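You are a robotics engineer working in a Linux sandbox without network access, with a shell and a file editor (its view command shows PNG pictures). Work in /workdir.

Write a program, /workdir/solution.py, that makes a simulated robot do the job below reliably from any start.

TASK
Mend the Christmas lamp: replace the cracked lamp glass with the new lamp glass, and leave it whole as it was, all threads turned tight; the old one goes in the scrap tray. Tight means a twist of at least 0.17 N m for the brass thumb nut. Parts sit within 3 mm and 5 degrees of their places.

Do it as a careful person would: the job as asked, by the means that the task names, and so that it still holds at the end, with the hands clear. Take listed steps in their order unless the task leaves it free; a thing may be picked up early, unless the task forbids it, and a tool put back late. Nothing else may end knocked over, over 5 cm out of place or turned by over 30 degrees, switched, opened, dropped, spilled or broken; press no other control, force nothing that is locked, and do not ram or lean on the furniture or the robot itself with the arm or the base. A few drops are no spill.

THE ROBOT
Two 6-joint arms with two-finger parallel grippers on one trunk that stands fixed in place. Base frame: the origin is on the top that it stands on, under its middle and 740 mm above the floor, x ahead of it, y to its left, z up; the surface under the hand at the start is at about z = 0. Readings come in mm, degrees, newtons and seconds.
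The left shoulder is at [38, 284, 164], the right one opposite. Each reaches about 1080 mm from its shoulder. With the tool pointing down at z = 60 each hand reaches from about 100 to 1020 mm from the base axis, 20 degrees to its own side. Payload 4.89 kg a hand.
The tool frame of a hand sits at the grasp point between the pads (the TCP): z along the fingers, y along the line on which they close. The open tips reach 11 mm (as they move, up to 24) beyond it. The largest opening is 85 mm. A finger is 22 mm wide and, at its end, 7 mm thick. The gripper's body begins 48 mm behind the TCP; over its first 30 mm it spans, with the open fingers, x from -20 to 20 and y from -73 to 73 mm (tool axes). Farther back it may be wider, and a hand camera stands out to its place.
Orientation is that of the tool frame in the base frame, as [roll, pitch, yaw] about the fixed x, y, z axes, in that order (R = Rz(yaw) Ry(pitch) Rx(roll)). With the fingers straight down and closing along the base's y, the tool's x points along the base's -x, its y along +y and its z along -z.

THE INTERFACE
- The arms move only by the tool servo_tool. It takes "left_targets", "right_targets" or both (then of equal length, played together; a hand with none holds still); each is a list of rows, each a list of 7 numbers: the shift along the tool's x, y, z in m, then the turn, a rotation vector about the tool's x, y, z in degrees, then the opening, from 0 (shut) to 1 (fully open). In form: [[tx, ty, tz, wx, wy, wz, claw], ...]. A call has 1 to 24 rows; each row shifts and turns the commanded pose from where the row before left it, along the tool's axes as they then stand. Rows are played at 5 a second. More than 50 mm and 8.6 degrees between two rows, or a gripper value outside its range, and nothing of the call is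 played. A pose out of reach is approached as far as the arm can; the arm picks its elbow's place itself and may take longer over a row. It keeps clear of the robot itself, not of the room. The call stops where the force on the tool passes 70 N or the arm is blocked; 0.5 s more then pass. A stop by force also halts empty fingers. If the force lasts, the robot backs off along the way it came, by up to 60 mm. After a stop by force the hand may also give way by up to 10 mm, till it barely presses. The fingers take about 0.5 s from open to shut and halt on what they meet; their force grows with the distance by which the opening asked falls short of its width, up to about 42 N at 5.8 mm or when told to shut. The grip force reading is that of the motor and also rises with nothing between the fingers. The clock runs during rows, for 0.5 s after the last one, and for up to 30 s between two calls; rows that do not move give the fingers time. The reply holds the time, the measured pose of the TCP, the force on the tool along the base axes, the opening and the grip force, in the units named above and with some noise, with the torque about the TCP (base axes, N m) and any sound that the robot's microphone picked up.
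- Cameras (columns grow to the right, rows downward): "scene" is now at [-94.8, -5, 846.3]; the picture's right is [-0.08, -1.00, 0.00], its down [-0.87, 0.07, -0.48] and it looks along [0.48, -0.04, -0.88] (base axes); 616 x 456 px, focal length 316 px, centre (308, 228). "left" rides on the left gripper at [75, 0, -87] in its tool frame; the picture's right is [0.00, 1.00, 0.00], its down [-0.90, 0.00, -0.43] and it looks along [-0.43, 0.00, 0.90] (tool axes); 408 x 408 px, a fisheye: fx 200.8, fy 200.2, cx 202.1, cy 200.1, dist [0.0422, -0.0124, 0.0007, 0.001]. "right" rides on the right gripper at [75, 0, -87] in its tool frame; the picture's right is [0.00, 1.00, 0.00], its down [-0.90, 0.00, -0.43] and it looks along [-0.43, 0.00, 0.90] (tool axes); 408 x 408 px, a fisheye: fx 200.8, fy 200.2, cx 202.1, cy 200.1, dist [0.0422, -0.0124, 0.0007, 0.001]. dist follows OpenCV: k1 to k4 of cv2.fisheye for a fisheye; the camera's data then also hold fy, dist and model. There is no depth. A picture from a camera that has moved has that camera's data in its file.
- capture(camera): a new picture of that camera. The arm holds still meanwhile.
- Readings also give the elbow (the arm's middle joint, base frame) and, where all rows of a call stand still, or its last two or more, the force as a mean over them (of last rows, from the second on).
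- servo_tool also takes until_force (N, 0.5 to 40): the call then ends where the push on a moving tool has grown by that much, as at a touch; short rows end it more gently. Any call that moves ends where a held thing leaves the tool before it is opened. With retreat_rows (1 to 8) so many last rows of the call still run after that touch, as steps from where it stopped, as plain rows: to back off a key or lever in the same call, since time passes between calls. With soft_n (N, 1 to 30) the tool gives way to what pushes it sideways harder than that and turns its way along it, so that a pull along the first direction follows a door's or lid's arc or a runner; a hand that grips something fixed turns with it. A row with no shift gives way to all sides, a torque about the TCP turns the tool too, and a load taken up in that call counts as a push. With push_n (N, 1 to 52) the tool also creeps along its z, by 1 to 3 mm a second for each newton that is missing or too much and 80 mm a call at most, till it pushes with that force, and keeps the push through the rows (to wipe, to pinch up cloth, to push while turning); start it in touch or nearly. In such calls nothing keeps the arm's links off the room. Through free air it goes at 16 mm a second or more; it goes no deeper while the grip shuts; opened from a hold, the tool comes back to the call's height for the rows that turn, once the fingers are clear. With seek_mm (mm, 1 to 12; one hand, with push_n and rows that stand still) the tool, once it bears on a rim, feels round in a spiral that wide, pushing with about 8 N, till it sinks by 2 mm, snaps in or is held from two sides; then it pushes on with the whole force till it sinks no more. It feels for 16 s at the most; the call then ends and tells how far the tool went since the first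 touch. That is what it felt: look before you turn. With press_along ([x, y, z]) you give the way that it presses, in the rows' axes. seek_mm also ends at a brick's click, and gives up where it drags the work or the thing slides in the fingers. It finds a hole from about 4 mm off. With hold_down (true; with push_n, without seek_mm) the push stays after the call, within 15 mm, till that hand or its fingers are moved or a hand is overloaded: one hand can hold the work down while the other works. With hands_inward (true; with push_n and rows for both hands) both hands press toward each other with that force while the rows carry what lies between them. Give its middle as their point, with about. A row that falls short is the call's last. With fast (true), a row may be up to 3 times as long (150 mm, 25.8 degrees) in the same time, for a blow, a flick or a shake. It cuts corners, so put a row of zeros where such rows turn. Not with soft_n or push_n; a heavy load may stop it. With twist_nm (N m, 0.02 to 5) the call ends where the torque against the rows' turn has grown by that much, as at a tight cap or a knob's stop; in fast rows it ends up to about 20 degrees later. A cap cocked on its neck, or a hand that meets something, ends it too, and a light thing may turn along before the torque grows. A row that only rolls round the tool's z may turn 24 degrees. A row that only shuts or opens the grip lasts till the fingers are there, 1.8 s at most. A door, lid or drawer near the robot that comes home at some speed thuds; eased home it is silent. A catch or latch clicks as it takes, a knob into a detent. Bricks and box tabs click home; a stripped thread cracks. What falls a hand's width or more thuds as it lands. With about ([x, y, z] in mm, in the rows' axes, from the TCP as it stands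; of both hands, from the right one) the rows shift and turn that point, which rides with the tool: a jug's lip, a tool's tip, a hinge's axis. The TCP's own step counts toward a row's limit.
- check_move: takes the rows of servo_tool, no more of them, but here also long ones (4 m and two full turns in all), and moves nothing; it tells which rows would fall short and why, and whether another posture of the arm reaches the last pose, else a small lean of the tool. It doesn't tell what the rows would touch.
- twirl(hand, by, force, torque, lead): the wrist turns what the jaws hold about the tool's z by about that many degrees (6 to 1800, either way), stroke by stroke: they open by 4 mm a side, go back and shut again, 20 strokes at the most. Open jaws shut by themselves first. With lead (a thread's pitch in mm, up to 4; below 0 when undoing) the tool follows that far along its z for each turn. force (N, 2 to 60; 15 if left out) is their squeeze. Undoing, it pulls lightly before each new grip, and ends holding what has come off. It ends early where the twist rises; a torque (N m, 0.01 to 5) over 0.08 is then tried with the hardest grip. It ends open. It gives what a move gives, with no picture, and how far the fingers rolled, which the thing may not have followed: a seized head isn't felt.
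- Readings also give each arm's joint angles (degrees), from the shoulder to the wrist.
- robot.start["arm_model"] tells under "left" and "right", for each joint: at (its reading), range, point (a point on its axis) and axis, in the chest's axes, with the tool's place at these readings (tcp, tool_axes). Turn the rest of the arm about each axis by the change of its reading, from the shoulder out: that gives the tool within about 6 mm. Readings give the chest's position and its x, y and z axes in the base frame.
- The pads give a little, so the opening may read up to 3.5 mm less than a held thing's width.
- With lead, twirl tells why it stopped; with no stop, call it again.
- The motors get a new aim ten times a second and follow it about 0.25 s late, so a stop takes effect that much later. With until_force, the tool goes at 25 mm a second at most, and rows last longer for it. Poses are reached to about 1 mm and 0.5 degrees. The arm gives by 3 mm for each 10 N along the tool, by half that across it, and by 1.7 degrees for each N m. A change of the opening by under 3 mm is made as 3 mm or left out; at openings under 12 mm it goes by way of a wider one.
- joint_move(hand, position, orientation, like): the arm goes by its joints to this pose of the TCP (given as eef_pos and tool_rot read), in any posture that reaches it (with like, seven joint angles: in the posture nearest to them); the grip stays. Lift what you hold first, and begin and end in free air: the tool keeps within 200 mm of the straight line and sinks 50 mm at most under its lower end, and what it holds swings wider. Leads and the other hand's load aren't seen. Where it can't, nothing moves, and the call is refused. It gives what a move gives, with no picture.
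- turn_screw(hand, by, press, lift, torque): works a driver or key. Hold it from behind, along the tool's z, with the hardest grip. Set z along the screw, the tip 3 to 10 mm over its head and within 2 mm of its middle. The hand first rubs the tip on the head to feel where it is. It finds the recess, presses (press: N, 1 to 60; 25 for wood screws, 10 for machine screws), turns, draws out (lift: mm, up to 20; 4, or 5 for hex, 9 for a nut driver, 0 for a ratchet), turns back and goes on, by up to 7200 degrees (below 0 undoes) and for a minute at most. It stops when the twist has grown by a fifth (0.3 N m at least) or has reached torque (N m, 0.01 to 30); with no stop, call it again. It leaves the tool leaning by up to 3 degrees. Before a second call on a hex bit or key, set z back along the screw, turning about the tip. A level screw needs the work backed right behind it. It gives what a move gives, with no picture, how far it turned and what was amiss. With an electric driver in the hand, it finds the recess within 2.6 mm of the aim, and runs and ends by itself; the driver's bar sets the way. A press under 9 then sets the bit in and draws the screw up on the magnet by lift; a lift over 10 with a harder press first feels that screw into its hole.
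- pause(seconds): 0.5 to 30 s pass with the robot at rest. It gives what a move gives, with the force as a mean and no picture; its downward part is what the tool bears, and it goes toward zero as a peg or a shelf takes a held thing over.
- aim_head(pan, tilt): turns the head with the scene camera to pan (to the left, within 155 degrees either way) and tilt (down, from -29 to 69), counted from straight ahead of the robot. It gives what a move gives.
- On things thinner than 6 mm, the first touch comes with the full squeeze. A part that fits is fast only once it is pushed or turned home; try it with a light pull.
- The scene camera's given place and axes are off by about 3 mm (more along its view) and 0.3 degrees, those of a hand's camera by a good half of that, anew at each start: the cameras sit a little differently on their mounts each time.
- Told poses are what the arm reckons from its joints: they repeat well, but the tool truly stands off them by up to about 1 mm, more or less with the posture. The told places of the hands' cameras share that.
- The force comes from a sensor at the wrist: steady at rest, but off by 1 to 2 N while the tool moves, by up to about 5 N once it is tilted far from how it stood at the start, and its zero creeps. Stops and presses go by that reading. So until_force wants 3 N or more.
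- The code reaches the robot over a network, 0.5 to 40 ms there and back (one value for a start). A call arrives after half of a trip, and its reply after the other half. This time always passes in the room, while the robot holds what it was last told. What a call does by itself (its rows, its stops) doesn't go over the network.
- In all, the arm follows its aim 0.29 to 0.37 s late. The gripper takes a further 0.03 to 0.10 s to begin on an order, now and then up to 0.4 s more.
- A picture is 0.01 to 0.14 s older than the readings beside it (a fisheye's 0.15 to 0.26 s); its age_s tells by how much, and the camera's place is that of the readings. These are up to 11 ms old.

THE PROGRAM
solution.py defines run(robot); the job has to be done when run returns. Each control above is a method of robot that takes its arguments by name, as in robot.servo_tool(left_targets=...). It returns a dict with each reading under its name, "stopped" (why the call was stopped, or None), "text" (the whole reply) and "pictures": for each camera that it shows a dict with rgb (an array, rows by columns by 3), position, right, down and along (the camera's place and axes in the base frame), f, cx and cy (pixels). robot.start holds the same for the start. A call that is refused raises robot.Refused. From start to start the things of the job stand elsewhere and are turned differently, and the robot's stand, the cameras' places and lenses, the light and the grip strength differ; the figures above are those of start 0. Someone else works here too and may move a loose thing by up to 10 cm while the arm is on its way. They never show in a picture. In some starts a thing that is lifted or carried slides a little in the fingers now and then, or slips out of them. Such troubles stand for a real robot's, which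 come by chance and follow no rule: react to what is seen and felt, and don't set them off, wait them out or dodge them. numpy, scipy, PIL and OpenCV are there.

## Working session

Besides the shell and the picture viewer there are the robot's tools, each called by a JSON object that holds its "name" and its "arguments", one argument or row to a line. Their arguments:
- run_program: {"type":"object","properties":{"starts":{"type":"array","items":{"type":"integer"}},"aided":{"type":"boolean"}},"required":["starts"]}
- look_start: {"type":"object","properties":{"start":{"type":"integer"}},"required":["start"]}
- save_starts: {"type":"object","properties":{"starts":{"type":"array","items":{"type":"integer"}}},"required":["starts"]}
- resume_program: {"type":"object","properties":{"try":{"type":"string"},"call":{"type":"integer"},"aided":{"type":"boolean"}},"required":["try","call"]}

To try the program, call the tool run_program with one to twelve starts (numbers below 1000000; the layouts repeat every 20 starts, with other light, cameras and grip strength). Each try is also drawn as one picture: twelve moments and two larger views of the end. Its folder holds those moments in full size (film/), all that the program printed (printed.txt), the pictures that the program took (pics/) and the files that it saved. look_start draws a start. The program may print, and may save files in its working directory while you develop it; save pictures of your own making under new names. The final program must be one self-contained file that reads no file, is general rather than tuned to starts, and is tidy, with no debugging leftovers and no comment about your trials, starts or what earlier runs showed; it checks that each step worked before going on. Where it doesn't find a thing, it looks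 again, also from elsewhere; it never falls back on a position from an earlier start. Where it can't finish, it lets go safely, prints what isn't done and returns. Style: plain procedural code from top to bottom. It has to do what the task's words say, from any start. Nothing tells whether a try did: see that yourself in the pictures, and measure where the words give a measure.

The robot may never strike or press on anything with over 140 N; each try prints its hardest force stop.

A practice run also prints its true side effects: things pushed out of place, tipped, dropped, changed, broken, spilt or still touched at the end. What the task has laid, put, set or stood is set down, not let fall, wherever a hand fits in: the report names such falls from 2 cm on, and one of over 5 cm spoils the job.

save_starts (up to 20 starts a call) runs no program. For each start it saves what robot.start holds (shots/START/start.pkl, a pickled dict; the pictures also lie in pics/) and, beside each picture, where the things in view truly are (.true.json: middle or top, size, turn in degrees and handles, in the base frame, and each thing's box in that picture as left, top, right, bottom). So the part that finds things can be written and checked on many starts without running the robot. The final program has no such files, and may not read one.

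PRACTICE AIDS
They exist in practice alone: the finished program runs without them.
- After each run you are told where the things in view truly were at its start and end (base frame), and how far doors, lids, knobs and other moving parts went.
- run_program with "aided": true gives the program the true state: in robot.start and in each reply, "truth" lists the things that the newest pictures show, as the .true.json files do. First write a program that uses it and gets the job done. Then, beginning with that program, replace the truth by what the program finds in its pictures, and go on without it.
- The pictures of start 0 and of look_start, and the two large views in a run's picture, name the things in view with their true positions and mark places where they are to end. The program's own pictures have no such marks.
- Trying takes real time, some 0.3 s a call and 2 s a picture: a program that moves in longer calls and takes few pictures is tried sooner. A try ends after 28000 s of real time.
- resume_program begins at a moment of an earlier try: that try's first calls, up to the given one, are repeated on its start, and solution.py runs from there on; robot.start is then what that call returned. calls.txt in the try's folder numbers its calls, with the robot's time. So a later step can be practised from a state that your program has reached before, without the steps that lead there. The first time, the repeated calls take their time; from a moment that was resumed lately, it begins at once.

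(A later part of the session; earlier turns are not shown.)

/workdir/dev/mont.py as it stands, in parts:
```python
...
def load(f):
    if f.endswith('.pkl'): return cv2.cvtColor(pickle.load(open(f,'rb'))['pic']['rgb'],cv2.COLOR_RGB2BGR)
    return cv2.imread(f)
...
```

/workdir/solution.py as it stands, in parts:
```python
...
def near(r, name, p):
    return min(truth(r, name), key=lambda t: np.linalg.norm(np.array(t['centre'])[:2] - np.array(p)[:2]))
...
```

View /workdir/pics/m_b.png

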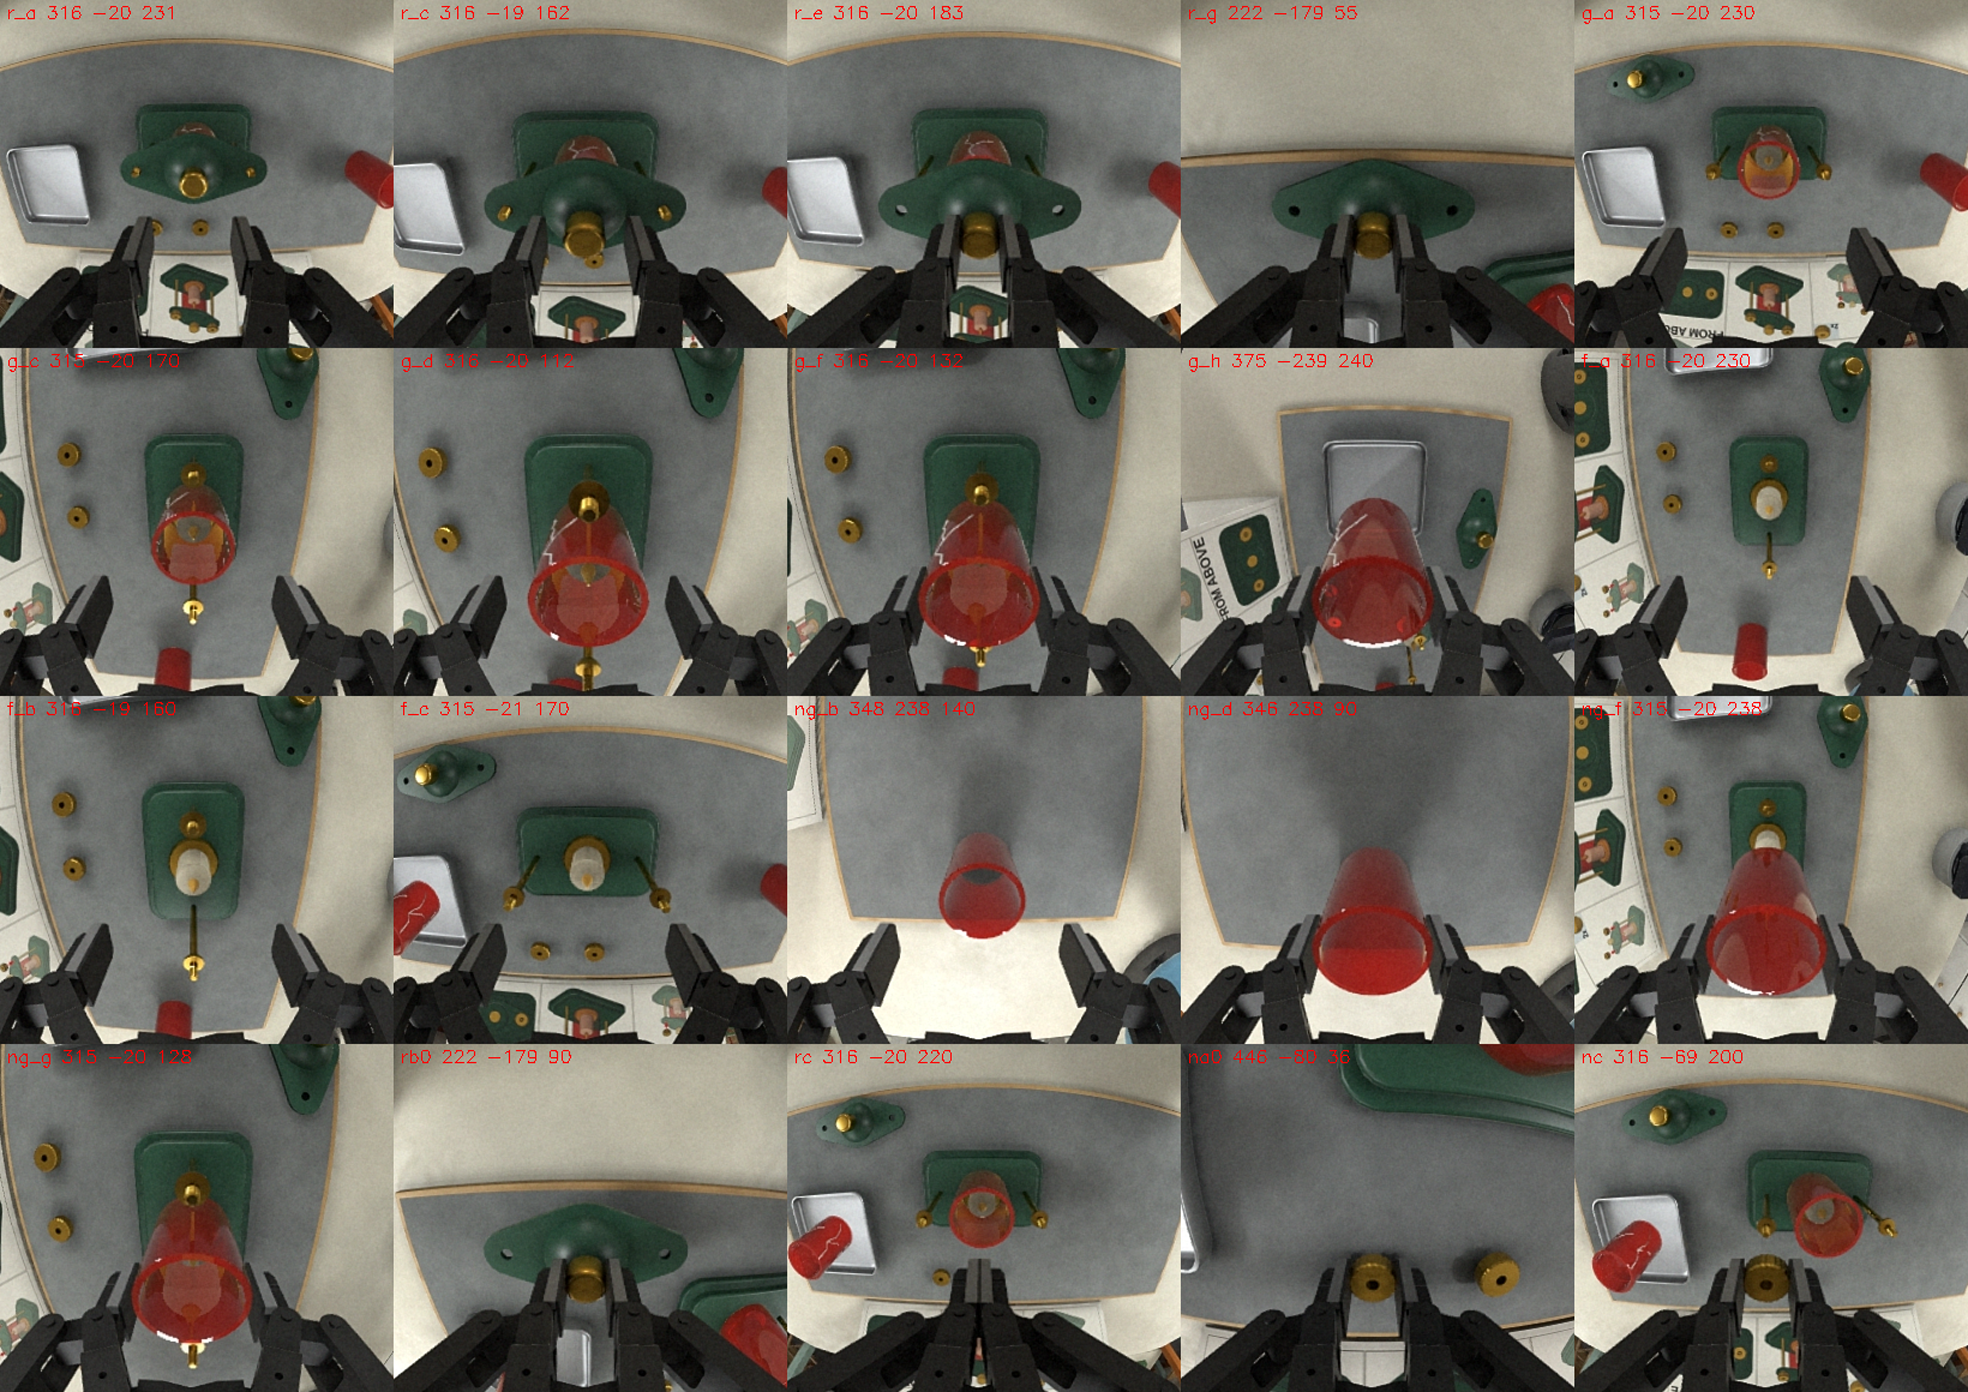

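```bash
cd /workdir; sed -n '/^def run/,$p' runs/006_start0/solution.py; echo ------; sed -n '/^def run/,$p' runs/009_start0/solution.py; cut -c1-260 runs/009_start0/printed.txt | tail -42
```

```text
def run(robot):
    import time
    note(robot.start)
    L = np.array(truth(robot.start, 'lamp roof')[0]['centre'])
    h = 'right'
    go(robot, h, [380, -250, 340], down(), 1)
    go(robot, 'left', [380, 300, 340], down(), 1)
    OP, CL = 33 / 85, 21 / 85
    for k, sgn in enumerate((-1, 1)):
        go(robot, h, [L[0], L[1] + 50 * sgn, 200], down(0), OP)
        r = snap(robot, h, 'n%d_a' % k)
        N = np.array(near(r, 'brass thumb nut', [L[0], L[1] + 50 * sgn])['centre']); N[2] = 0
        go(robot, h, N + [0, 0, 170], down(0), OP)
        snap(robot, h, 'n%d_b' % k)
        roll(robot, h, 155 - j7(h), OP)
        snap(robot, h, 'n%d_c' % k)
        p, R = pose(h); R = down(np.degrees(np.arctan2(-R[0, 1], R[1, 1])))
        go(robot, h, N + [0, 0, 160], R, OP)
        r = go(robot, h, N + [0, 0, 149], R, OP); brief(r, h, 'at nut')
        t0 = time.time()
        for i in range(7):
            if i == 0:
                brief(still(robot, h, 0), h, 'grip')
                for q in range(4): brief(roll(robot, h, -3, 0), h, 'break')
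                r = roll(robot, h, -300, CL, -.83, 1)
            else:
                r = roll(robot, h, -312, CL, -.87, 1)
            brief(r, h, 'stroke')
            if i < 6:
                r = roll(robot, h, 312, OP, 0, 1); brief(r, h, 'back')
            tr(robot, h, None, ('brass', 'foot'))
        print('real', time.time() - t0)
        r = roll(robot, h, -0.1, CL, 0, 1)
        brief(roll(robot, h, 24, CL), h, 'x'); brief(roll(robot, h, -24, CL), h, 'x')
        r = servo(robot, h, [[0, 0, -.002, 0, 0, 0, CL]] * 3, until_force=3); brief(r, h, 'pull')
        tr(robot, h, 'n%d_d' % k, ('brass', 'foot'))
        if r['stopped']:
            servo(robot, h, [[0, 0, .002, 0, 0, 0, CL]])
            r = roll(robot, h, 200, OP, 0, 1); brief(r, h, 'back')
            r = roll(robot, h, -200, CL, -.5, 1); brief(r, h, 'stroke')
            r = servo(robot, h, [[0, 0, -.002, 0, 0, 0, CL]] * 3, until_force=3); brief(r, h, 'pull')
            tr(robot, h, None, ('brass', 'foot'))
        r = servo(robot, h, [[0, 0, -.02, 0, 0, 0, CL]] * 2); brief(r, h, 'lift')
        turn_to(robot, h, 0, CL)
        tr(robot, h, 'n%d_e' % k, ('brass', 'foot'))
        if k == 0:
            go(robot, h, [L[0], L[1], 300], down(0), CL)
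            go(robot, 'left', [L[0], L[1] + 200, 300], down(-90, -55), 1)
            go(robot, 'left', [L[0], L[1] + 75, 275], down(-90, -65), 1)
            tr(robot, 'left', 'side_nut', ('brass',))
            go(robot, 'left', [L[0], L[1] + 250, 320], down(-90, -55), 1)
        P = np.array([L[0] + 130, L[1] - 60 + 70 * k, 0])
        go(robot, h, P + [0, 0, 200], down(0), CL)
        go(robot, h, P + [0, 0, 50], down(0), CL)
        r = servo(robot, h, [[0, 0, .002, 0, 0, 0, CL]] * 10, until_force=3); brief(r, h, 'set')
        tr(robot, h, 'n%d_f' % k, ('brass',))
        still(robot, h, .5)
        go(robot, h, P + [0, 0, 70], down(0), .5)
        tr(robot, h, 'n%d_g' % k, ('brass',))
        go(robot, h, P + [0, 0, 200], down(0), .5)
------
def run(robot):
    h = 'right'
    def rep(tag, r):
        c = robot.capture(camera=h)
        f = truth(c, 'lamp foot'); n = near(c, 'brass thumb nut', [315, -70])
        print(tag, 'yaw', r[h + '_tool_rot'][2], 'z', r[h + '_eef_pos'][2], 'F', r[h + '_force'], 'Tz', r[h + '_wrist_torque'][2], 'foot', f and (f[0]['centre'], f[0]['yaw'], f[0]['tilt']), 'nut', n['centre'], n['yaw'], [l for l in r['text'].split('\n') if not l.startswith(('left', 'right', 'chest', 'head', 'clock'))])
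    rep('start', note(robot.pause(seconds=.5)))
    rep('hard', still(robot, h, 0, 2))
    for i in range(8):
        rep('tight', roll(robot, h, 3, 0))
    rep('push', servo(robot, h, [[0, 0, .001, 0, 0, 0, 0]] * 4))
    for i in range(10):
        rep('tight', roll(robot, h, 3, 0))
    rep('open', still(robot, h, 33 / 85, 2))
    rep('shut', still(robot, h, 0, 2))
    for i in range(12):
        rep('loose', roll(robot, h, -3, 0))
    rep('slow', servo(robot, h, [[0, 0, 0, 0, 0, 2, 0]] * 24, twist_nm=.22))
    rep('pause', note(robot.pause(seconds=.5)))
    rep('lift', servo(robot, h, [[0, 0, -.001, 0, 0, 0, 0]] * 6 + [[0, 0, 0, 0, 0, 0, 0]] * 3))
    rep('down', servo(robot, h, [[0, 0, .001, 0, 0, 0, 0]] * 6 + [[0, 0, 0, 0, 0, 0, 0]] * 3))
    rep('push', servo(robot, h, [[0, 0, .001, 0, 0, 0, 0]] * 9))
    for i in range(10):
        rep('strip', roll(robot, h, 6, 0))
tight yaw 164.5 z 151.3 F [-0.6, -0.3, 0.1] Tz 0.28 foot ([316.0, -20.0, 70.0], -90.0, 0) nut [315.0, -70.0, 128.0] 90.0 []
tight yaw 161.5 z 151.3 F [-0.2, 0.0, 0.2] Tz 0.31 foot ([316.0, -20.0, 70.0], -90.0, 0) nut [315.0, -70.0, 128.0] 88.0 []
push yaw 161.2 z 151.3 F [-2.4, -1.5, 10.6] Tz 0.17 foot ([316.0, -20.0, 70.0], -90.0, 0) nut [315.0, -70.0, 128.0] 88.0 []
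tight yaw 158.5 z 151.1 F [-2.0, -2.2, 10.7] Tz 0.38 foot ([316.0, -20.0, 70.0], -90.0, 0) nut [315.0, -70.0, 128.0] 87.0 []
tight yaw 155.6 z 151.0 F [-2.0, -1.7, 10.4] Tz 0.38 foot ([316.0, -20.0, 70.0], -90.0, 0) nut [315.0, -70.0, 128.0] 85.0 []
tight yaw 152.5 z 150.8 F [-1.7, -1.7, 7.8] Tz 0.38 foot ([316.0, -20.0, 70.0], -90.0, 0) nut [315.0, -70.0, 128.0] 84.0 []
tight yaw 149.4 z 150.5 F [-1.6, -1.8, 6.9] Tz 0.31 foot ([316.0, -20.0, 70.0], -90.0, 0) nut [315.0, -70.0, 128.0] 84.0 []
tight yaw 146.3 z 150.3 F [-1.9, -1.9, 7.7] Tz 0.27 foot ([316.0, -20.0, 70.0], -90.0, 0) nut [315.0, -70.0, 128.0] 84.0 []
tight yaw 143.0 z 150.0 F [-2.2, -2.2, 7.5] Tz 0.22 foot ([316.0, -20.0, 70.0], -90.0, 0) nut [315.0, -70.0, 128.0] 84.0 []
tight yaw 140.3 z 149.8 F [0.7, -1.1, 7.5] Tz 0.17 foot ([316.0, -20.0, 70.0], -90.0, 0) nut [315.0, -70.0, 128.0] 84.0 []
tight yaw 137.1 z 149.6 F [-0.9, -1.0, 4.6] Tz 0.14 foot ([316.0, -20.0, 70.0], -90.0, 0) nut [315.0, -70.0, 128.0] 84.0 []
tight yaw 134.1 z 149.4 F [-1.8, -0.4, 4.8] Tz 0.06 foot ([316.0, -20.0, 70.0], -90.0, 0) nut [315.0, -70.0, 128.0] 84.0 []
tight yaw 130.9 z 149.2 F [0.5, -0.8, 4.4] Tz 0.11 foot ([316.0, -20.0, 70.0], -90.0, 0) nut [315.0, -70.0, 128.0] 84.0 []
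open yaw 130.9 z 149.2 F [-0.8, 0.1, -0.3] Tz 0.0 foot ([316.0, -20.0, 70.0], -90.0, 0) nut [315.0, -70.0, 128.0] 84.0 []
shut yaw 130.8 z 149.3 F [-1.5, -0.4, 1.1] Tz 0.01 foot ([316.0, -20.0, 70.0], -90.0, 0) nut [315.0, -70.0, 128.0] 84.0 []
loose yaw 133.2 z 149.3 F [-1.7, -0.9, 5.2] Tz -0.37 foot ([316.0, -20.0, 70.0], -90.0, 0) nut [315.0, -70.0, 128.0] 86.0 []
loose yaw 136.3 z 149.3 F [-0.7, -0.6, 5.8] Tz -0.28 foot ([316.0, -20.0, 70.0], -90.0, 0) nut [315.0, -70.0, 128.0] 89.0 []
loose yaw 139.3 z 149.3 F [-1.6, -0.9, 5.7] Tz -0.23 foot ([316.0, -20.0, 70.0], -90.0, 0) nut [315.0, -70.0, 128.0] 91.0 []
loose yaw 142.3 z 149.3 F [-1.5, -1.7, 6.1] Tz -0.22 foot ([316.0, -20.0, 70.0], -90.0, 0) nut [315.0, -70.0, 128.0] 94.0 []
loose yaw 145.3 z 149.3 F [1.8, -1.4, 4.9] Tz -0.16 foot ([316.0, -20.0, 70.0], -90.0, 0) nut [315.0, -70.0, 128.0] 97.0 []
loose yaw 148.6 z 149.3 F [-1.5, -1.3, 5.1] Tz -0.14 foot ([316.0, -20.0, 70.0], -90.0, 0) nut [315.0, -70.0, 128.0] 101.0 []
loose yaw 151.6 z 149.3 F [1.9, -0.7, 5.4] Tz -0.11 foot ([316.0, -20.0, 70.0], -90.0, 0) nut [315.0, -70.0, 128.0] 104.0 []
loose yaw 154.6 z 149.3 F [1.3, -0.9, 5.1] Tz -0.08 foot ([316.0, -20.0, 70.0], -90.0, 0) nut [315.0, -70.0, 129.0] 107.0 []
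loose yaw 157.7 z 149.3 F [1.4, -0.8, 5.0] Tz -0.07 foot ([316.0, -20.0, 70.0], -90.0, 0) nut [315.0, -70.0, 129.0] 110.0 []
loose yaw 160.7 z 149.3 F [1.2, -0.6, 3.9] Tz -0.04 foot ([316.0, -20.0, 70.0], -90.0, 0) nut [315.0, -70.0, 129.0] 113.0 []
loose yaw 163.8 z 149.3 F [1.5, -1.6, 4.8] Tz -0.05 foot ([316.0, -20.0, 70.0], -90.0, 0) nut [315.0, -70.0, 129.0] 116.0 []
loose yaw 166.7 z 149.3 F [-1.1, -0.4, 4.8] Tz -0.03 foot ([316.0, -20.0, 70.0], -90.0, 0) nut [315.0, -70.0, 129.0] 119.0 []
slow yaw 139.4 z 149.1 F [-0.3, 0.7, 0.0] Tz -0.22 foot ([316.0, -20.0, 70.0], -90.0, 0) nut [315.0, -70.0, 128.0] 94.0 ['stopped in row 16 (right hand): the torque grew by the amount asked; the commanded pose is now the measured one']
pause yaw 139.6 z 149.1 F [-0.1, 0.7, -0.2] Tz -0.11 foot ([316.0, -20.0, 70.0], -90.0, 0) nut [315.0, -70.0, 128.0] 95.0 []
lift yaw 139.8 z 151.5 F [-0.4, 2.0, -12.7] Tz -0.05 foot ([315.0, -21.0, 71.0], -90.0, 1) nut [315.0, -70.0, 131.0] 95.0 []
down yaw 139.9 z 150.1 F [-2.3, -6.6, -1.0] Tz 0.03 foot ([316.0, -22.0, 70.0], -90.0, 0) nut [315.0, -71.0, 129.0] 95.0 []
push yaw 139.8 z 148.5 F [-4.3, -11.3, 18.5] Tz -0.01 foot ([316.0, -22.0, 70.0], -90.0, 0) nut [316.0, -72.0, 128.0] 95.0 []
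strip yaw 134.3 z 146.9 F [-6.9, -11.1, 16.2] Tz 0.22 foot ([316.0, -22.0, 70.0], -90.0, 0) nut [316.0, -72.0, 128.0] 93.0 []
strip yaw 128.5 z 146.2 F [-5.3, -7.3, 12.1] Tz 0.24 foot ([316.0, -22.0, 70.0], -90.0, 0) nut [316.0, -72.0, 128.0] 89.0 []
strip yaw 122.5 z 145.0 F [-5.4, -6.4, 10.2] Tz 0.24 foot ([316.0, -22.0, 70.0], -90.0, 0) nut [316.0, -72.0, 128.0] 88.0 []
strip yaw 116.2 z 144.5 F [-6.0, -7.4, 10.2] Tz 0.25 foot ([316.0, -21.0, 70.0], -90.0, 0) nut [316.0, -71.0, 128.0] 87.0 []
strip yaw 110.4 z 144.5 F [-5.6, -9.1, 9.9] Tz 0.24 foot ([316.0, -21.0, 70.0], -90.0, 0) nut [316.0, -71.0, 128.0] 86.0 []
strip yaw 104.0 z 144.6 F [-4.7, -5.6, 9.2] Tz 0.05 foot ([316.0, -21.0, 70.0], -90.0, 0) nut [316.0, -71.0, 128.0] 86.0 []
strip yaw 98.3 z 144.8 F [-3.7, -4.0, 7.3] Tz 0.28 foot ([316.0, -21.0, 70.0], -90.0, 0) nut [316.0, -71.0, 128.0] 85.0 []
strip yaw 92.6 z 144.7 F [-4.5, -3.9, 7.8] Tz 0.4 foot ([316.0, -21.0, 70.0], -90.0, 0) nut [316.0, -71.0, 128.0] 82.0 []
strip yaw 86.3 z 144.6 F [-3.5, -3.0, 7.0] Tz 0.33 foot ([316.0, -21.0, 70.0], -90.0, 0) nut [316.0, -71.0, 128.0] 80.0 []
strip yaw 80.4 z 144.6 F [-3.7, -1.5, 7.6] Tz 0.25 foot ([316.0, -21.0, 70.0], -90.0, 0) nut [316.0, -71.0, 128.0] 80.0 []
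```

```bash
cd /workdir; python3 - <<'E'
import pickle
d=pickle.load(open('runs/006_start0/side_nut.pkl','rb'))['r']; print(d['left_eef_pos'],d['left_tool_rot'],d['left_joint angles'])
d=pickle.load(open('runs/002_start0/a3.pkl','rb'))['r']; print(d['right_eef_pos'],d['right_tool_rot'],d['right_joint angles'])
s=pickle.load(open('shots/0/start.pkl','rb')); print(s.keys()); print(s['arm_model']['left'])
E
sed -n '/^def run/,$p' runs/008_start0/solution.py
```

```text
[315.2, 54.9, 275.0] [-179.9, 64.9, 89.9] [2.6, -26.1, 0.0, 142.9, 122.0, 25.2, -84.3]
[315.3, -70.4, 174.5] [179.9, -0.1, -89.8] [35.8, -5.5, 0.0, 121.2, 115.5, 90.0, -54.3]
dict_keys(['stopped', 'text', 'clock', 'left_eef_pos', 'left_tool_rot', 'left_force', 'left_wrist_torque', 'left_opening', 'left_grasp_force', 'left_joint angles', 'left_elbow', 'right_eef_pos', 'right_tool_rot', 'right_force', 'right_wrist_torque', 'right_opening', 'right_grasp_force', 'right_joint angles', 'right_elbow', 'chest position', 'chest axes', 'head pan, tilt', 'pictures', 'arm_model'])
{'at': [9.31, -0.36, 0.01, 91.07, 90.71, 89.99, 9.35], 'range': [[-170.0, 170.0], [-95.0, 112.0], [0.0, 0.0], [2.0, 164.0], [-66.0, 273.0], [-170.0, 170.0], [-175.0, 175.0]], 'point': [[60.0, 420.0, 0.0], [37.7, 283.8, 0.0], [37.7, 283.8, 0.0], [56.3, 413.5, 425.0], [443.1, 350.1, 420.2], [422.5, 224.8, 420.2], [521.2, 208.6, 320.2]], 'axis': [[0.0, 0.0, -1.0], [0.1618, 0.9868, 0.0], [0.0, 0.0, 0.0], [0.1618, 0.9868, 0.0], [-0.1618, -0.9868, 0.0], [0.9868, -0.1618, 0.0], [0.0, 0.0001, 1.0]], 'slides': [False, False, False, False, False, False, False], 'tcp': [521.2, 208.6, 178.1], 'tool_axes': [[-1.0, -0.0007, 0.0], [-0.0007, 1.0, -0.0001], [0.0, -0.0001, -1.0]]}
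def run(robot):
    h = 'right'
    note(robot.pause(seconds=.5))
    L = np.array([315.3, -20, 0])
    W = ('roof', 'foot', 'new')
    G = np.array([347, 238, 0])
    go(robot, 'left', [330, 520, 350], down(0, 0), 1)
    go(robot, h, G + [0, 0, 230], down(90), 1); snap(robot, h, 'ng_a')
    go(robot, h, G + [0, 0, 140], down(90), 1); snap(robot, h, 'ng_b')
    go(robot, h, G + [0, 0, 110], down(90), 1)
    r = go(robot, h, G + [0, 0, 90], down(90), 1); brief(r, h, 'at glass'); snap(robot, h, 'ng_c')
    C = 52 / 85
    brief(still(robot, h, C, 3), h, 'grip'); snap(robot, h, 'ng_d')
    go(robot, h, G + [0, 0, 240], down(90), C); tr(robot, h, 'ng_e', W)
    go(robot, h, L + [0, 0, 240], down(90), C); tr(robot, h, 'ng_f', W)
    go(robot, h, L + [0, 0, 190], down(90), C)
    go(robot, h, L + [0, 0, 128], down(90), C); tr(robot, h, 'ng_g', W)
    r = servo(robot, h, [[0, 0, .002, 0, 0, 0, C]] * 12, until_force=4); brief(r, h, 'set'); tr(robot, h, 'ng_h', W)
    still(robot, h, 1)
    go(robot, h, L + [0, 0, 200], down(90), 1); tr(robot, h, 'ng_i', W)
    P = np.array([222, -179, 0])
    go(robot, h, P + [0, 0, 200], down(0), .5); snap(robot, h, 'rr_a')
    go(robot, h, P + [0, 0, 80], down(0), .5)
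    r = go(robot, h, P + [0, 0, 56], down(0), .5); brief(r, h, 'at knob')
    brief(still(robot, h, 0, 3), h, 'grip')
    go(robot, h, P + [0, 0, 220], down(0), 0); tr(robot, h, 'rr_b', W)
    go(robot, h, L + [0, 0, 220], down(0), 0); tr(robot, h, 'rr_c', W)
    go(robot, h, L + [0, 0, 195], down(0), 0); tr(robot, h, 'rr_d', W)
    r = go(robot, h, L + [0, 0, 182], down(0), 0); brief(r, h, 'over'); tr(robot, h, 'rr_e', W)
    r = servo(robot, h, [[0, 0, .002, 0, 0, 0, 0]] * 12, until_force=4); brief(r, h, 'set'); tr(robot, h, 'rr_f', W)
    still(robot, h, .5)
    go(robot, h, L + [0, 0, 210], down(0), .5); tr(robot, h, 'rr_g', W)
    OP, CL = 33 / 85, 21 / 85
    P = np.array([445.5, -80, 0])
    go(robot, h, P + [0, 0, 200], down(0), .5); snap(robot, h, 'nn_a')
    go(robot, h, P + [0, 0, 60], down(0), .5); snap(robot, h, 'nn_b')
    r = go(robot, h, P + [0, 0, 38], down(0), .5); brief(r, h, 'at nut'); snap(robot, h, 'nn_c')
    brief(still(robot, h, CL, 3), h, 'grip'); snap(robot, h, 'nn_d')
    go(robot, h, P + [0, 0, 200], down(0), CL)
    N = L + [0, -50, 0]
    go(robot, h, N + [0, 0, 200], down(0), CL); tr(robot, h, 'nn_e')
    go(robot, h, N + [0, 0, 175], down(0), CL); tr(robot, h, 'nn_f')
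    r = go(robot, h, N + [0, 0, 165], down(0), CL); brief(r, h, 'over'); tr(robot, h, 'nn_g')
    r = servo(robot, h, [[0, 0, .001, 0, 0, 0, CL]] * 14, until_force=4); brief(r, h, 'set'); tr(robot, h, 'nn_h')
    r = roll(robot, h, 120, CL, 1); brief(r, h, 'start'); tr(robot, h, 'nn_i')
    for i in range(9):
        r = roll(robot, h, -156 - j7(h), OP, 0, 1); brief(r, h, 'back')
        still(robot, h, CL)
        r = roll(robot, h, 312, CL, .87, 0, twist_nm=.12); brief(r, h, 'stroke')
        tr(robot, h, None, ('brass', 'foot'))
        if r['stopped']: break
    brief(note(robot.pause(seconds=1)), h, 'pause')
```

```bash
cd /workdir; cat > dev/collect.py <<'E'
import numpy as np, pickle, cv2
from scipy.spatial.transform import Rotation as Rot
SIDE = {'right': 1, 'left': -1}
G = {}; now = {}; claw = {'left': 85, 'right': 85}; T = {}; N = [0]

def pose(h):
    return np.array(now[h + '_eef_pos'], float), Rot.from_euler('xyz', now[h + '_tool_rot'], degrees=True).as_matrix()
def down(yaw): return Rot.from_euler('z', yaw, degrees=True).as_matrix() @ np.diag([-1., 1, -1])
def heading(h):
    R = pose(h)[1]; yaw = np.degrees(np.arctan2(-R[0, 1], R[1, 1])); j = now[h + '_joint angles']
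    return yaw + 360 * round((SIDE[h] * (j[0] - j[6]) - yaw) / 360)
def servo(h, rows, **kw):
    rows = [[float(v) for v in (*np.array(r[:3]) / 1000, *r[3:6], claw[h] / 85)] for r in rows]
    for i in range(0, len(rows), 24):
        r = G['robot'].servo_tool(**{h + '_targets': rows[i:i + 24]}, **kw); now.update(r)
        if r['stopped']:
            if 'as much as was asked' not in r['stopped'] and 'torque grew' not in r['stopped']: print('   STOP', h, now[h + '_eef_pos'], 't', now['clock'], r['stopped'])
            break
    x = [l for l in r['text'].split('\n') if not l.startswith(('left', 'right', 'chest', 'head', 'clock', 'stopped'))]
    if x: print('   TEXT', x)
    return r['stopped']
def move(h, p, yaw=None, step=40., **kw):
    p0, R = pose(h); y0 = heading(h); yaw = y0 if yaw is None else yaw
    d = np.array(p, float) - p0
    n = int(max(1, np.ceil(np.linalg.norm(d) / step), np.ceil(abs(yaw - y0) / 7.5)))
    rows = []
    for i in range(1, n + 1):
        R1 = down(y0 + (yaw - y0) * i / n)
        rows.append([*(R.T @ d / n), *Rot.from_matrix(R.T @ R1).as_rotvec(degrees=True)]); R = R1
    return servo(h, rows, **kw)
def grip(h, w, n=1):
    claw[h] = w; return servo(h, [[0] * 6] * n)
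def roll(h, deg, dz=0., pre=0, **kw):
    n = int(np.ceil(abs(deg) / 24))
    return servo(h, [[0] * 6] * pre + [[0, 0, dz / n, 0, 0, deg / n]] * n, **kw)
def j7(h): return now[h + '_joint angles'][6]
def absorb(tr):
    for t in tr:
        if 'centre' not in t: continue
        k = {'new lamp glass': 'new', 'lamp roof': 'roof', 'cracked lamp glass': 'old', 'scrap tray': 'tray', 'lamp foot': 'foot', 'brass thumb nut': 'nut'}.get(t['name'])
        if k and k != 'nut': T[k] = t
    T['nuts'] = [t for t in tr if t['name'] == 'brass thumb nut' and 'centre' in t]
def snap(h, tag):
    r = G['robot'].capture(camera=h); p = dict(r['pictures'][h]); absorb(r['truth'])
    pickle.dump({'pic': p, 'truth': r['truth'], 'hand': h, 'r': {k: v for k, v in now.items() if k not in ('pictures', 'truth', 'arm_model')}}, open('%03d_%s.pkl' % (N[0], tag), 'wb')); N[0] += 1
def get(k, near=None):
    if k == 'nut':
        return min(T['nuts'], key=lambda t: np.linalg.norm(np.array(t['centre'][:2]) - np.array(near[:2])))
    return T[k]
def xy(t): return np.array([*t['centre'][:2], 0.])
def Z(z): return np.array([0, 0, z], float)
def report(h, k, tag):
    snap(h, tag); p, R = pose(h); t = get(k, p)
    print('%-14s t%.0f tcp %s yaw %.1f open %.1f F %s | %s rel %s yaw %s tilt %s' % (tag, now['clock'], p, heading(h), now[h + '_opening'], now[h + '_force'], k, np.round(R.T @ (np.array(t['centre']) - p), 1), t['yaw'], t['tilt']))
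    return t
PART = {'nut': dict(up=28, open=38, shut=17, w=25), 'roof': dict(up=46, open=42, shut=14, w=22), 'old': dict(up=81, open=85, shut=52, w=56), 'new': dict(up=81, open=85, shut=52, w=56)}
class Fail(Exception): pass
def held(h, k): return abs(now[h + '_opening'] - PART[k]['w']) < 3
def pick(h, k, near, yaw, tag, high=215):
    P = PART[k]
    for i in range(5):
        claw[h] = P['open']
        p = pose(h)[0]
        if np.linalg.norm((p - near)[:2]) > 20 and p[2] < high: move(h, [*p[:2], high])
        move(h, [*near[:2], max(high, 0)], yaw); snap(h, tag + '_far')
        t = get(k, near); near = xy(t); z = t['foot_top_z'][0] + P['up']
        if t['tilt'] > 8: print('TILTED', t); raise Fail
        move(h, near + Z(z + 45), yaw); snap(h, tag + '_near')
        t = get(k, near)
        if np.linalg.norm(xy(t) - near) > 3: print('MOVED', k, near, t); near = xy(t); continue
        move(h, near + Z(z + 12), yaw); move(h, near + Z(z), yaw)
        grip(h, P['shut'], 2); report(h, k, tag + '_grip')
        if not held(h, k): print('MISSED'); continue
        move(h, near + Z(z + 20), step=8)
        if held(h, k): return
        print('SLIPPED at lift'); report(h, k, tag + '_lost')
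    raise Fail
def carry(h, k, near, yaw, to, toyaw, ztop, tag, high=215, have=False):
    for i in range(5):
        if not have: pick(h, k, near, yaw, tag, high)
        have = False
        report(h, k, tag + '_lifted')
        s = move(h, [*pose(h)[0][:2], high])
        if not s: report(h, k, tag + '_high'); s = move(h, [*to[:2], high], toyaw)
        if not s: report(h, k, tag + '_over'); s = move(h, [*to[:2], ztop], toyaw)
        if not s and held(h, k): report(h, k, tag + '_low'); return
        print('SLIPPED in carry'); now.update(G['robot'].pause(seconds=1.5)); near = xy(report(h, k, tag + '_lost')); snap('scene', tag + '_lostscene')
    raise Fail
def lower(h, k, to, yaw, z, tag, step=2, force=4):
    t = get(k, pose(h)[0]); off = xy(t) - pose(h)[0] * [1, 1, 0]
    if np.linalg.norm(off) < 1.6: off = off * 0
    aim = to - off
    move(h, aim + Z(z + 12), yaw); move(h, aim + Z(z + 7), yaw)
    s = servo(h, [[0, 0, step, 0, 0, 0]] * int(16 / step), until_force=force)
    report(h, k, tag + '_set'); print('      stop at %.1f over, aim err %s' % (pose(h)[0][2] - z, np.round(pose(h)[0] - aim, 1)[:2]), s and s[-40:])
    return pose(h)[0][2] - z
def release(h, k, tag, high=215):
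    grip(h, PART[k]['open'], 2); p = pose(h)[0]; move(h, p + Z(45)); report(h, k, tag + '_left'); move(h, [*p[:2], max(high, p[2] + 45)])
def park(h):
    p = pose(h)[0]; move(h, [*p[:2], max(p[2], 280)]); move(h, [380, -330 * SIDE[h], 340], 0)

def run(robot):
    G['robot'] = robot; now.update(robot.start); absorb(robot.start['truth'])
    try: job()
    except Fail: print('FAILED')
    snap('scene', 'end')

def job():
    L = xy(T['foot']); h = 'right'
    park('right')
    for h in ('left', 'right'):
        move(h, L + Z(300), 0); snap(h, 'survey_' + h)
        for yaw, z in ((-90, 250), (0, 195), (90, 250), (180, 195)):
            move(h, L + Z(z), SIDE[h] * yaw); snap(h, 'cal_' + h)
        if h == 'left': park(h)
    h = 'right'
    spots = [L + [135, -105, 0], L + [135, -60, 0]]
    for i, s in enumerate((-1, 1)):
        P = L + [0, 50 * s, 0]; tag = 'nutoff%d' % i
        claw[h] = 33
        move(h, P + Z(190), 180); snap(h, tag + '_near')
        roll(h, 156 - j7(h)); yaw = heading(h)
        move(h, P + Z(170), yaw); snap(h, tag + '_near'); move(h, P + Z(158), yaw); move(h, P + Z(149), yaw)
        grip(h, 0); tq = []
        for q in range(3): roll(h, -4); tq.append(now[h + '_wrist_torque'][2])
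        print('break', tq, 'open', now[h + '_opening'], now[h + '_grasp_force'])
        claw[h] = 21
        for k in range(7):
            if k:
                claw[h] = 33; roll(h, 156 - j7(h), pose(h)[0][2] - (149 + .87 * k), 1); claw[h] = 21
            roll(h, -156 - j7(h), -.87, 1)
        print('after strokes', pose(h)[0], now[h + '_opening'], now[h + '_grasp_force'], now[h + '_force'])
        grip(h, 17)
        s = servo(h, [[0, 0, -2, 0, 0, 0]] * 4, until_force=3); print('pull', s)
        report(h, 'nut', tag + '_free')
        if s and held(h, 'nut'): raise Fail
        move(h, P + Z(185), step=10)
        carry(h, 'nut', P, 180, spots[i], 180, 60, tag, 200, have=held(h, 'nut'))
        lower(h, 'nut', spots[i], 180, 37, tag); release(h, 'nut', tag, 200)
    RS = L + [130, 35, 0]
    carry(h, 'roof', L, 180, RS, 180, 80, 'roofoff'); lower(h, 'roof', RS, 180, 55, 'roofoff'); release(h, 'roof', 'roofoff')
    TR = xy(T['tray'])
    carry(h, 'old', L, 90, TR, 90, 135, 'old', 230); lower(h, 'old', TR, 90, 94, 'old'); release(h, 'old', 'old')
    park(h); h = 'left'
    move(h, L + Z(230), 0); snap(h, 'bare'); move(h, L + Z(230), -90); snap(h, 'bare')
    carry(h, 'new', xy(T['new']), -90, xy(T['foot']), -90, 200, 'new', 230); lower(h, 'new', xy(T['foot']), -90, 112, 'new'); release(h, 'new', 'new')
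    park(h); h = 'right'
    move(h, L + Z(215), 180); snap(h, 'posts'); L = xy(T['foot'])
    carry(h, 'roof', xy(T['roof']), 180, L, 180, 195, 'roofon')
    t = T['roof']; e = (t['yaw'] - T['foot']['yaw'] + 90) % 180 - 90
    move(h, L + Z(185), 180 - e); report(h, 'roof', 'roofon_rim')
    servo(h, [[0, 0, 2, 0, 0, 0]] * 14, until_force=4); report(h, 'roof', 'roofon_set')
    if pose(h)[0][2] > 166: raise Fail
    release(h, 'roof', 'roofon')
    for i, s in enumerate((-1, 1)):
        tag = 'nuton%d' % i
        P = xy(T['foot']) + [0, 50 * s, 0]
        move(h, P + Z(200), 180); snap(h, tag + '_post')
        carry(h, 'nut', spots[i], 180, P, 180, 185, tag, 200)
        for dx, dy in [(0, 0), (1.5, 0), (-1.5, 0), (0, 1.5), (0, -1.5)]:
            if lower(h, 'nut', P + [dx, dy, 0], 180, 155, tag, 1) < 2.5: break
        else: raise Fail
        claw[h] = 21; roll(h, 156 - j7(h), .87); z = pose(h)[0][2]
        for k in range(9):
            claw[h] = 33; roll(h, -156 - j7(h), pose(h)[0][2] - (z - .87 * k), 1); grip(h, 21)
            if roll(h, 312, .87, twist_nm=.12): break
        print('strokes', k + 1, pose(h)[0], j7(h))
        claw[h] = 33; roll(h, -j7(h) - 30, pose(h)[0][2] - 149, 1); grip(h, 0, 2); t0 = now[h + '_wrist_torque'][2]; tq = []
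        for q in range(25):
            roll(h, 3); tq.append(now[h + '_wrist_torque'][2])
            if tq[-1] - t0 > .25: break
        print('tight', t0, tq, now[h + '_grasp_force'])
        release(h, 'nut', tag, 200)
    move(h, L + Z(200), 180); snap(h, 'final'); move(h, L + Z(250), 90); snap(h, 'final')
    park(h)
E
cp dev/collect.py solution.py
```

```text
(no output)
```

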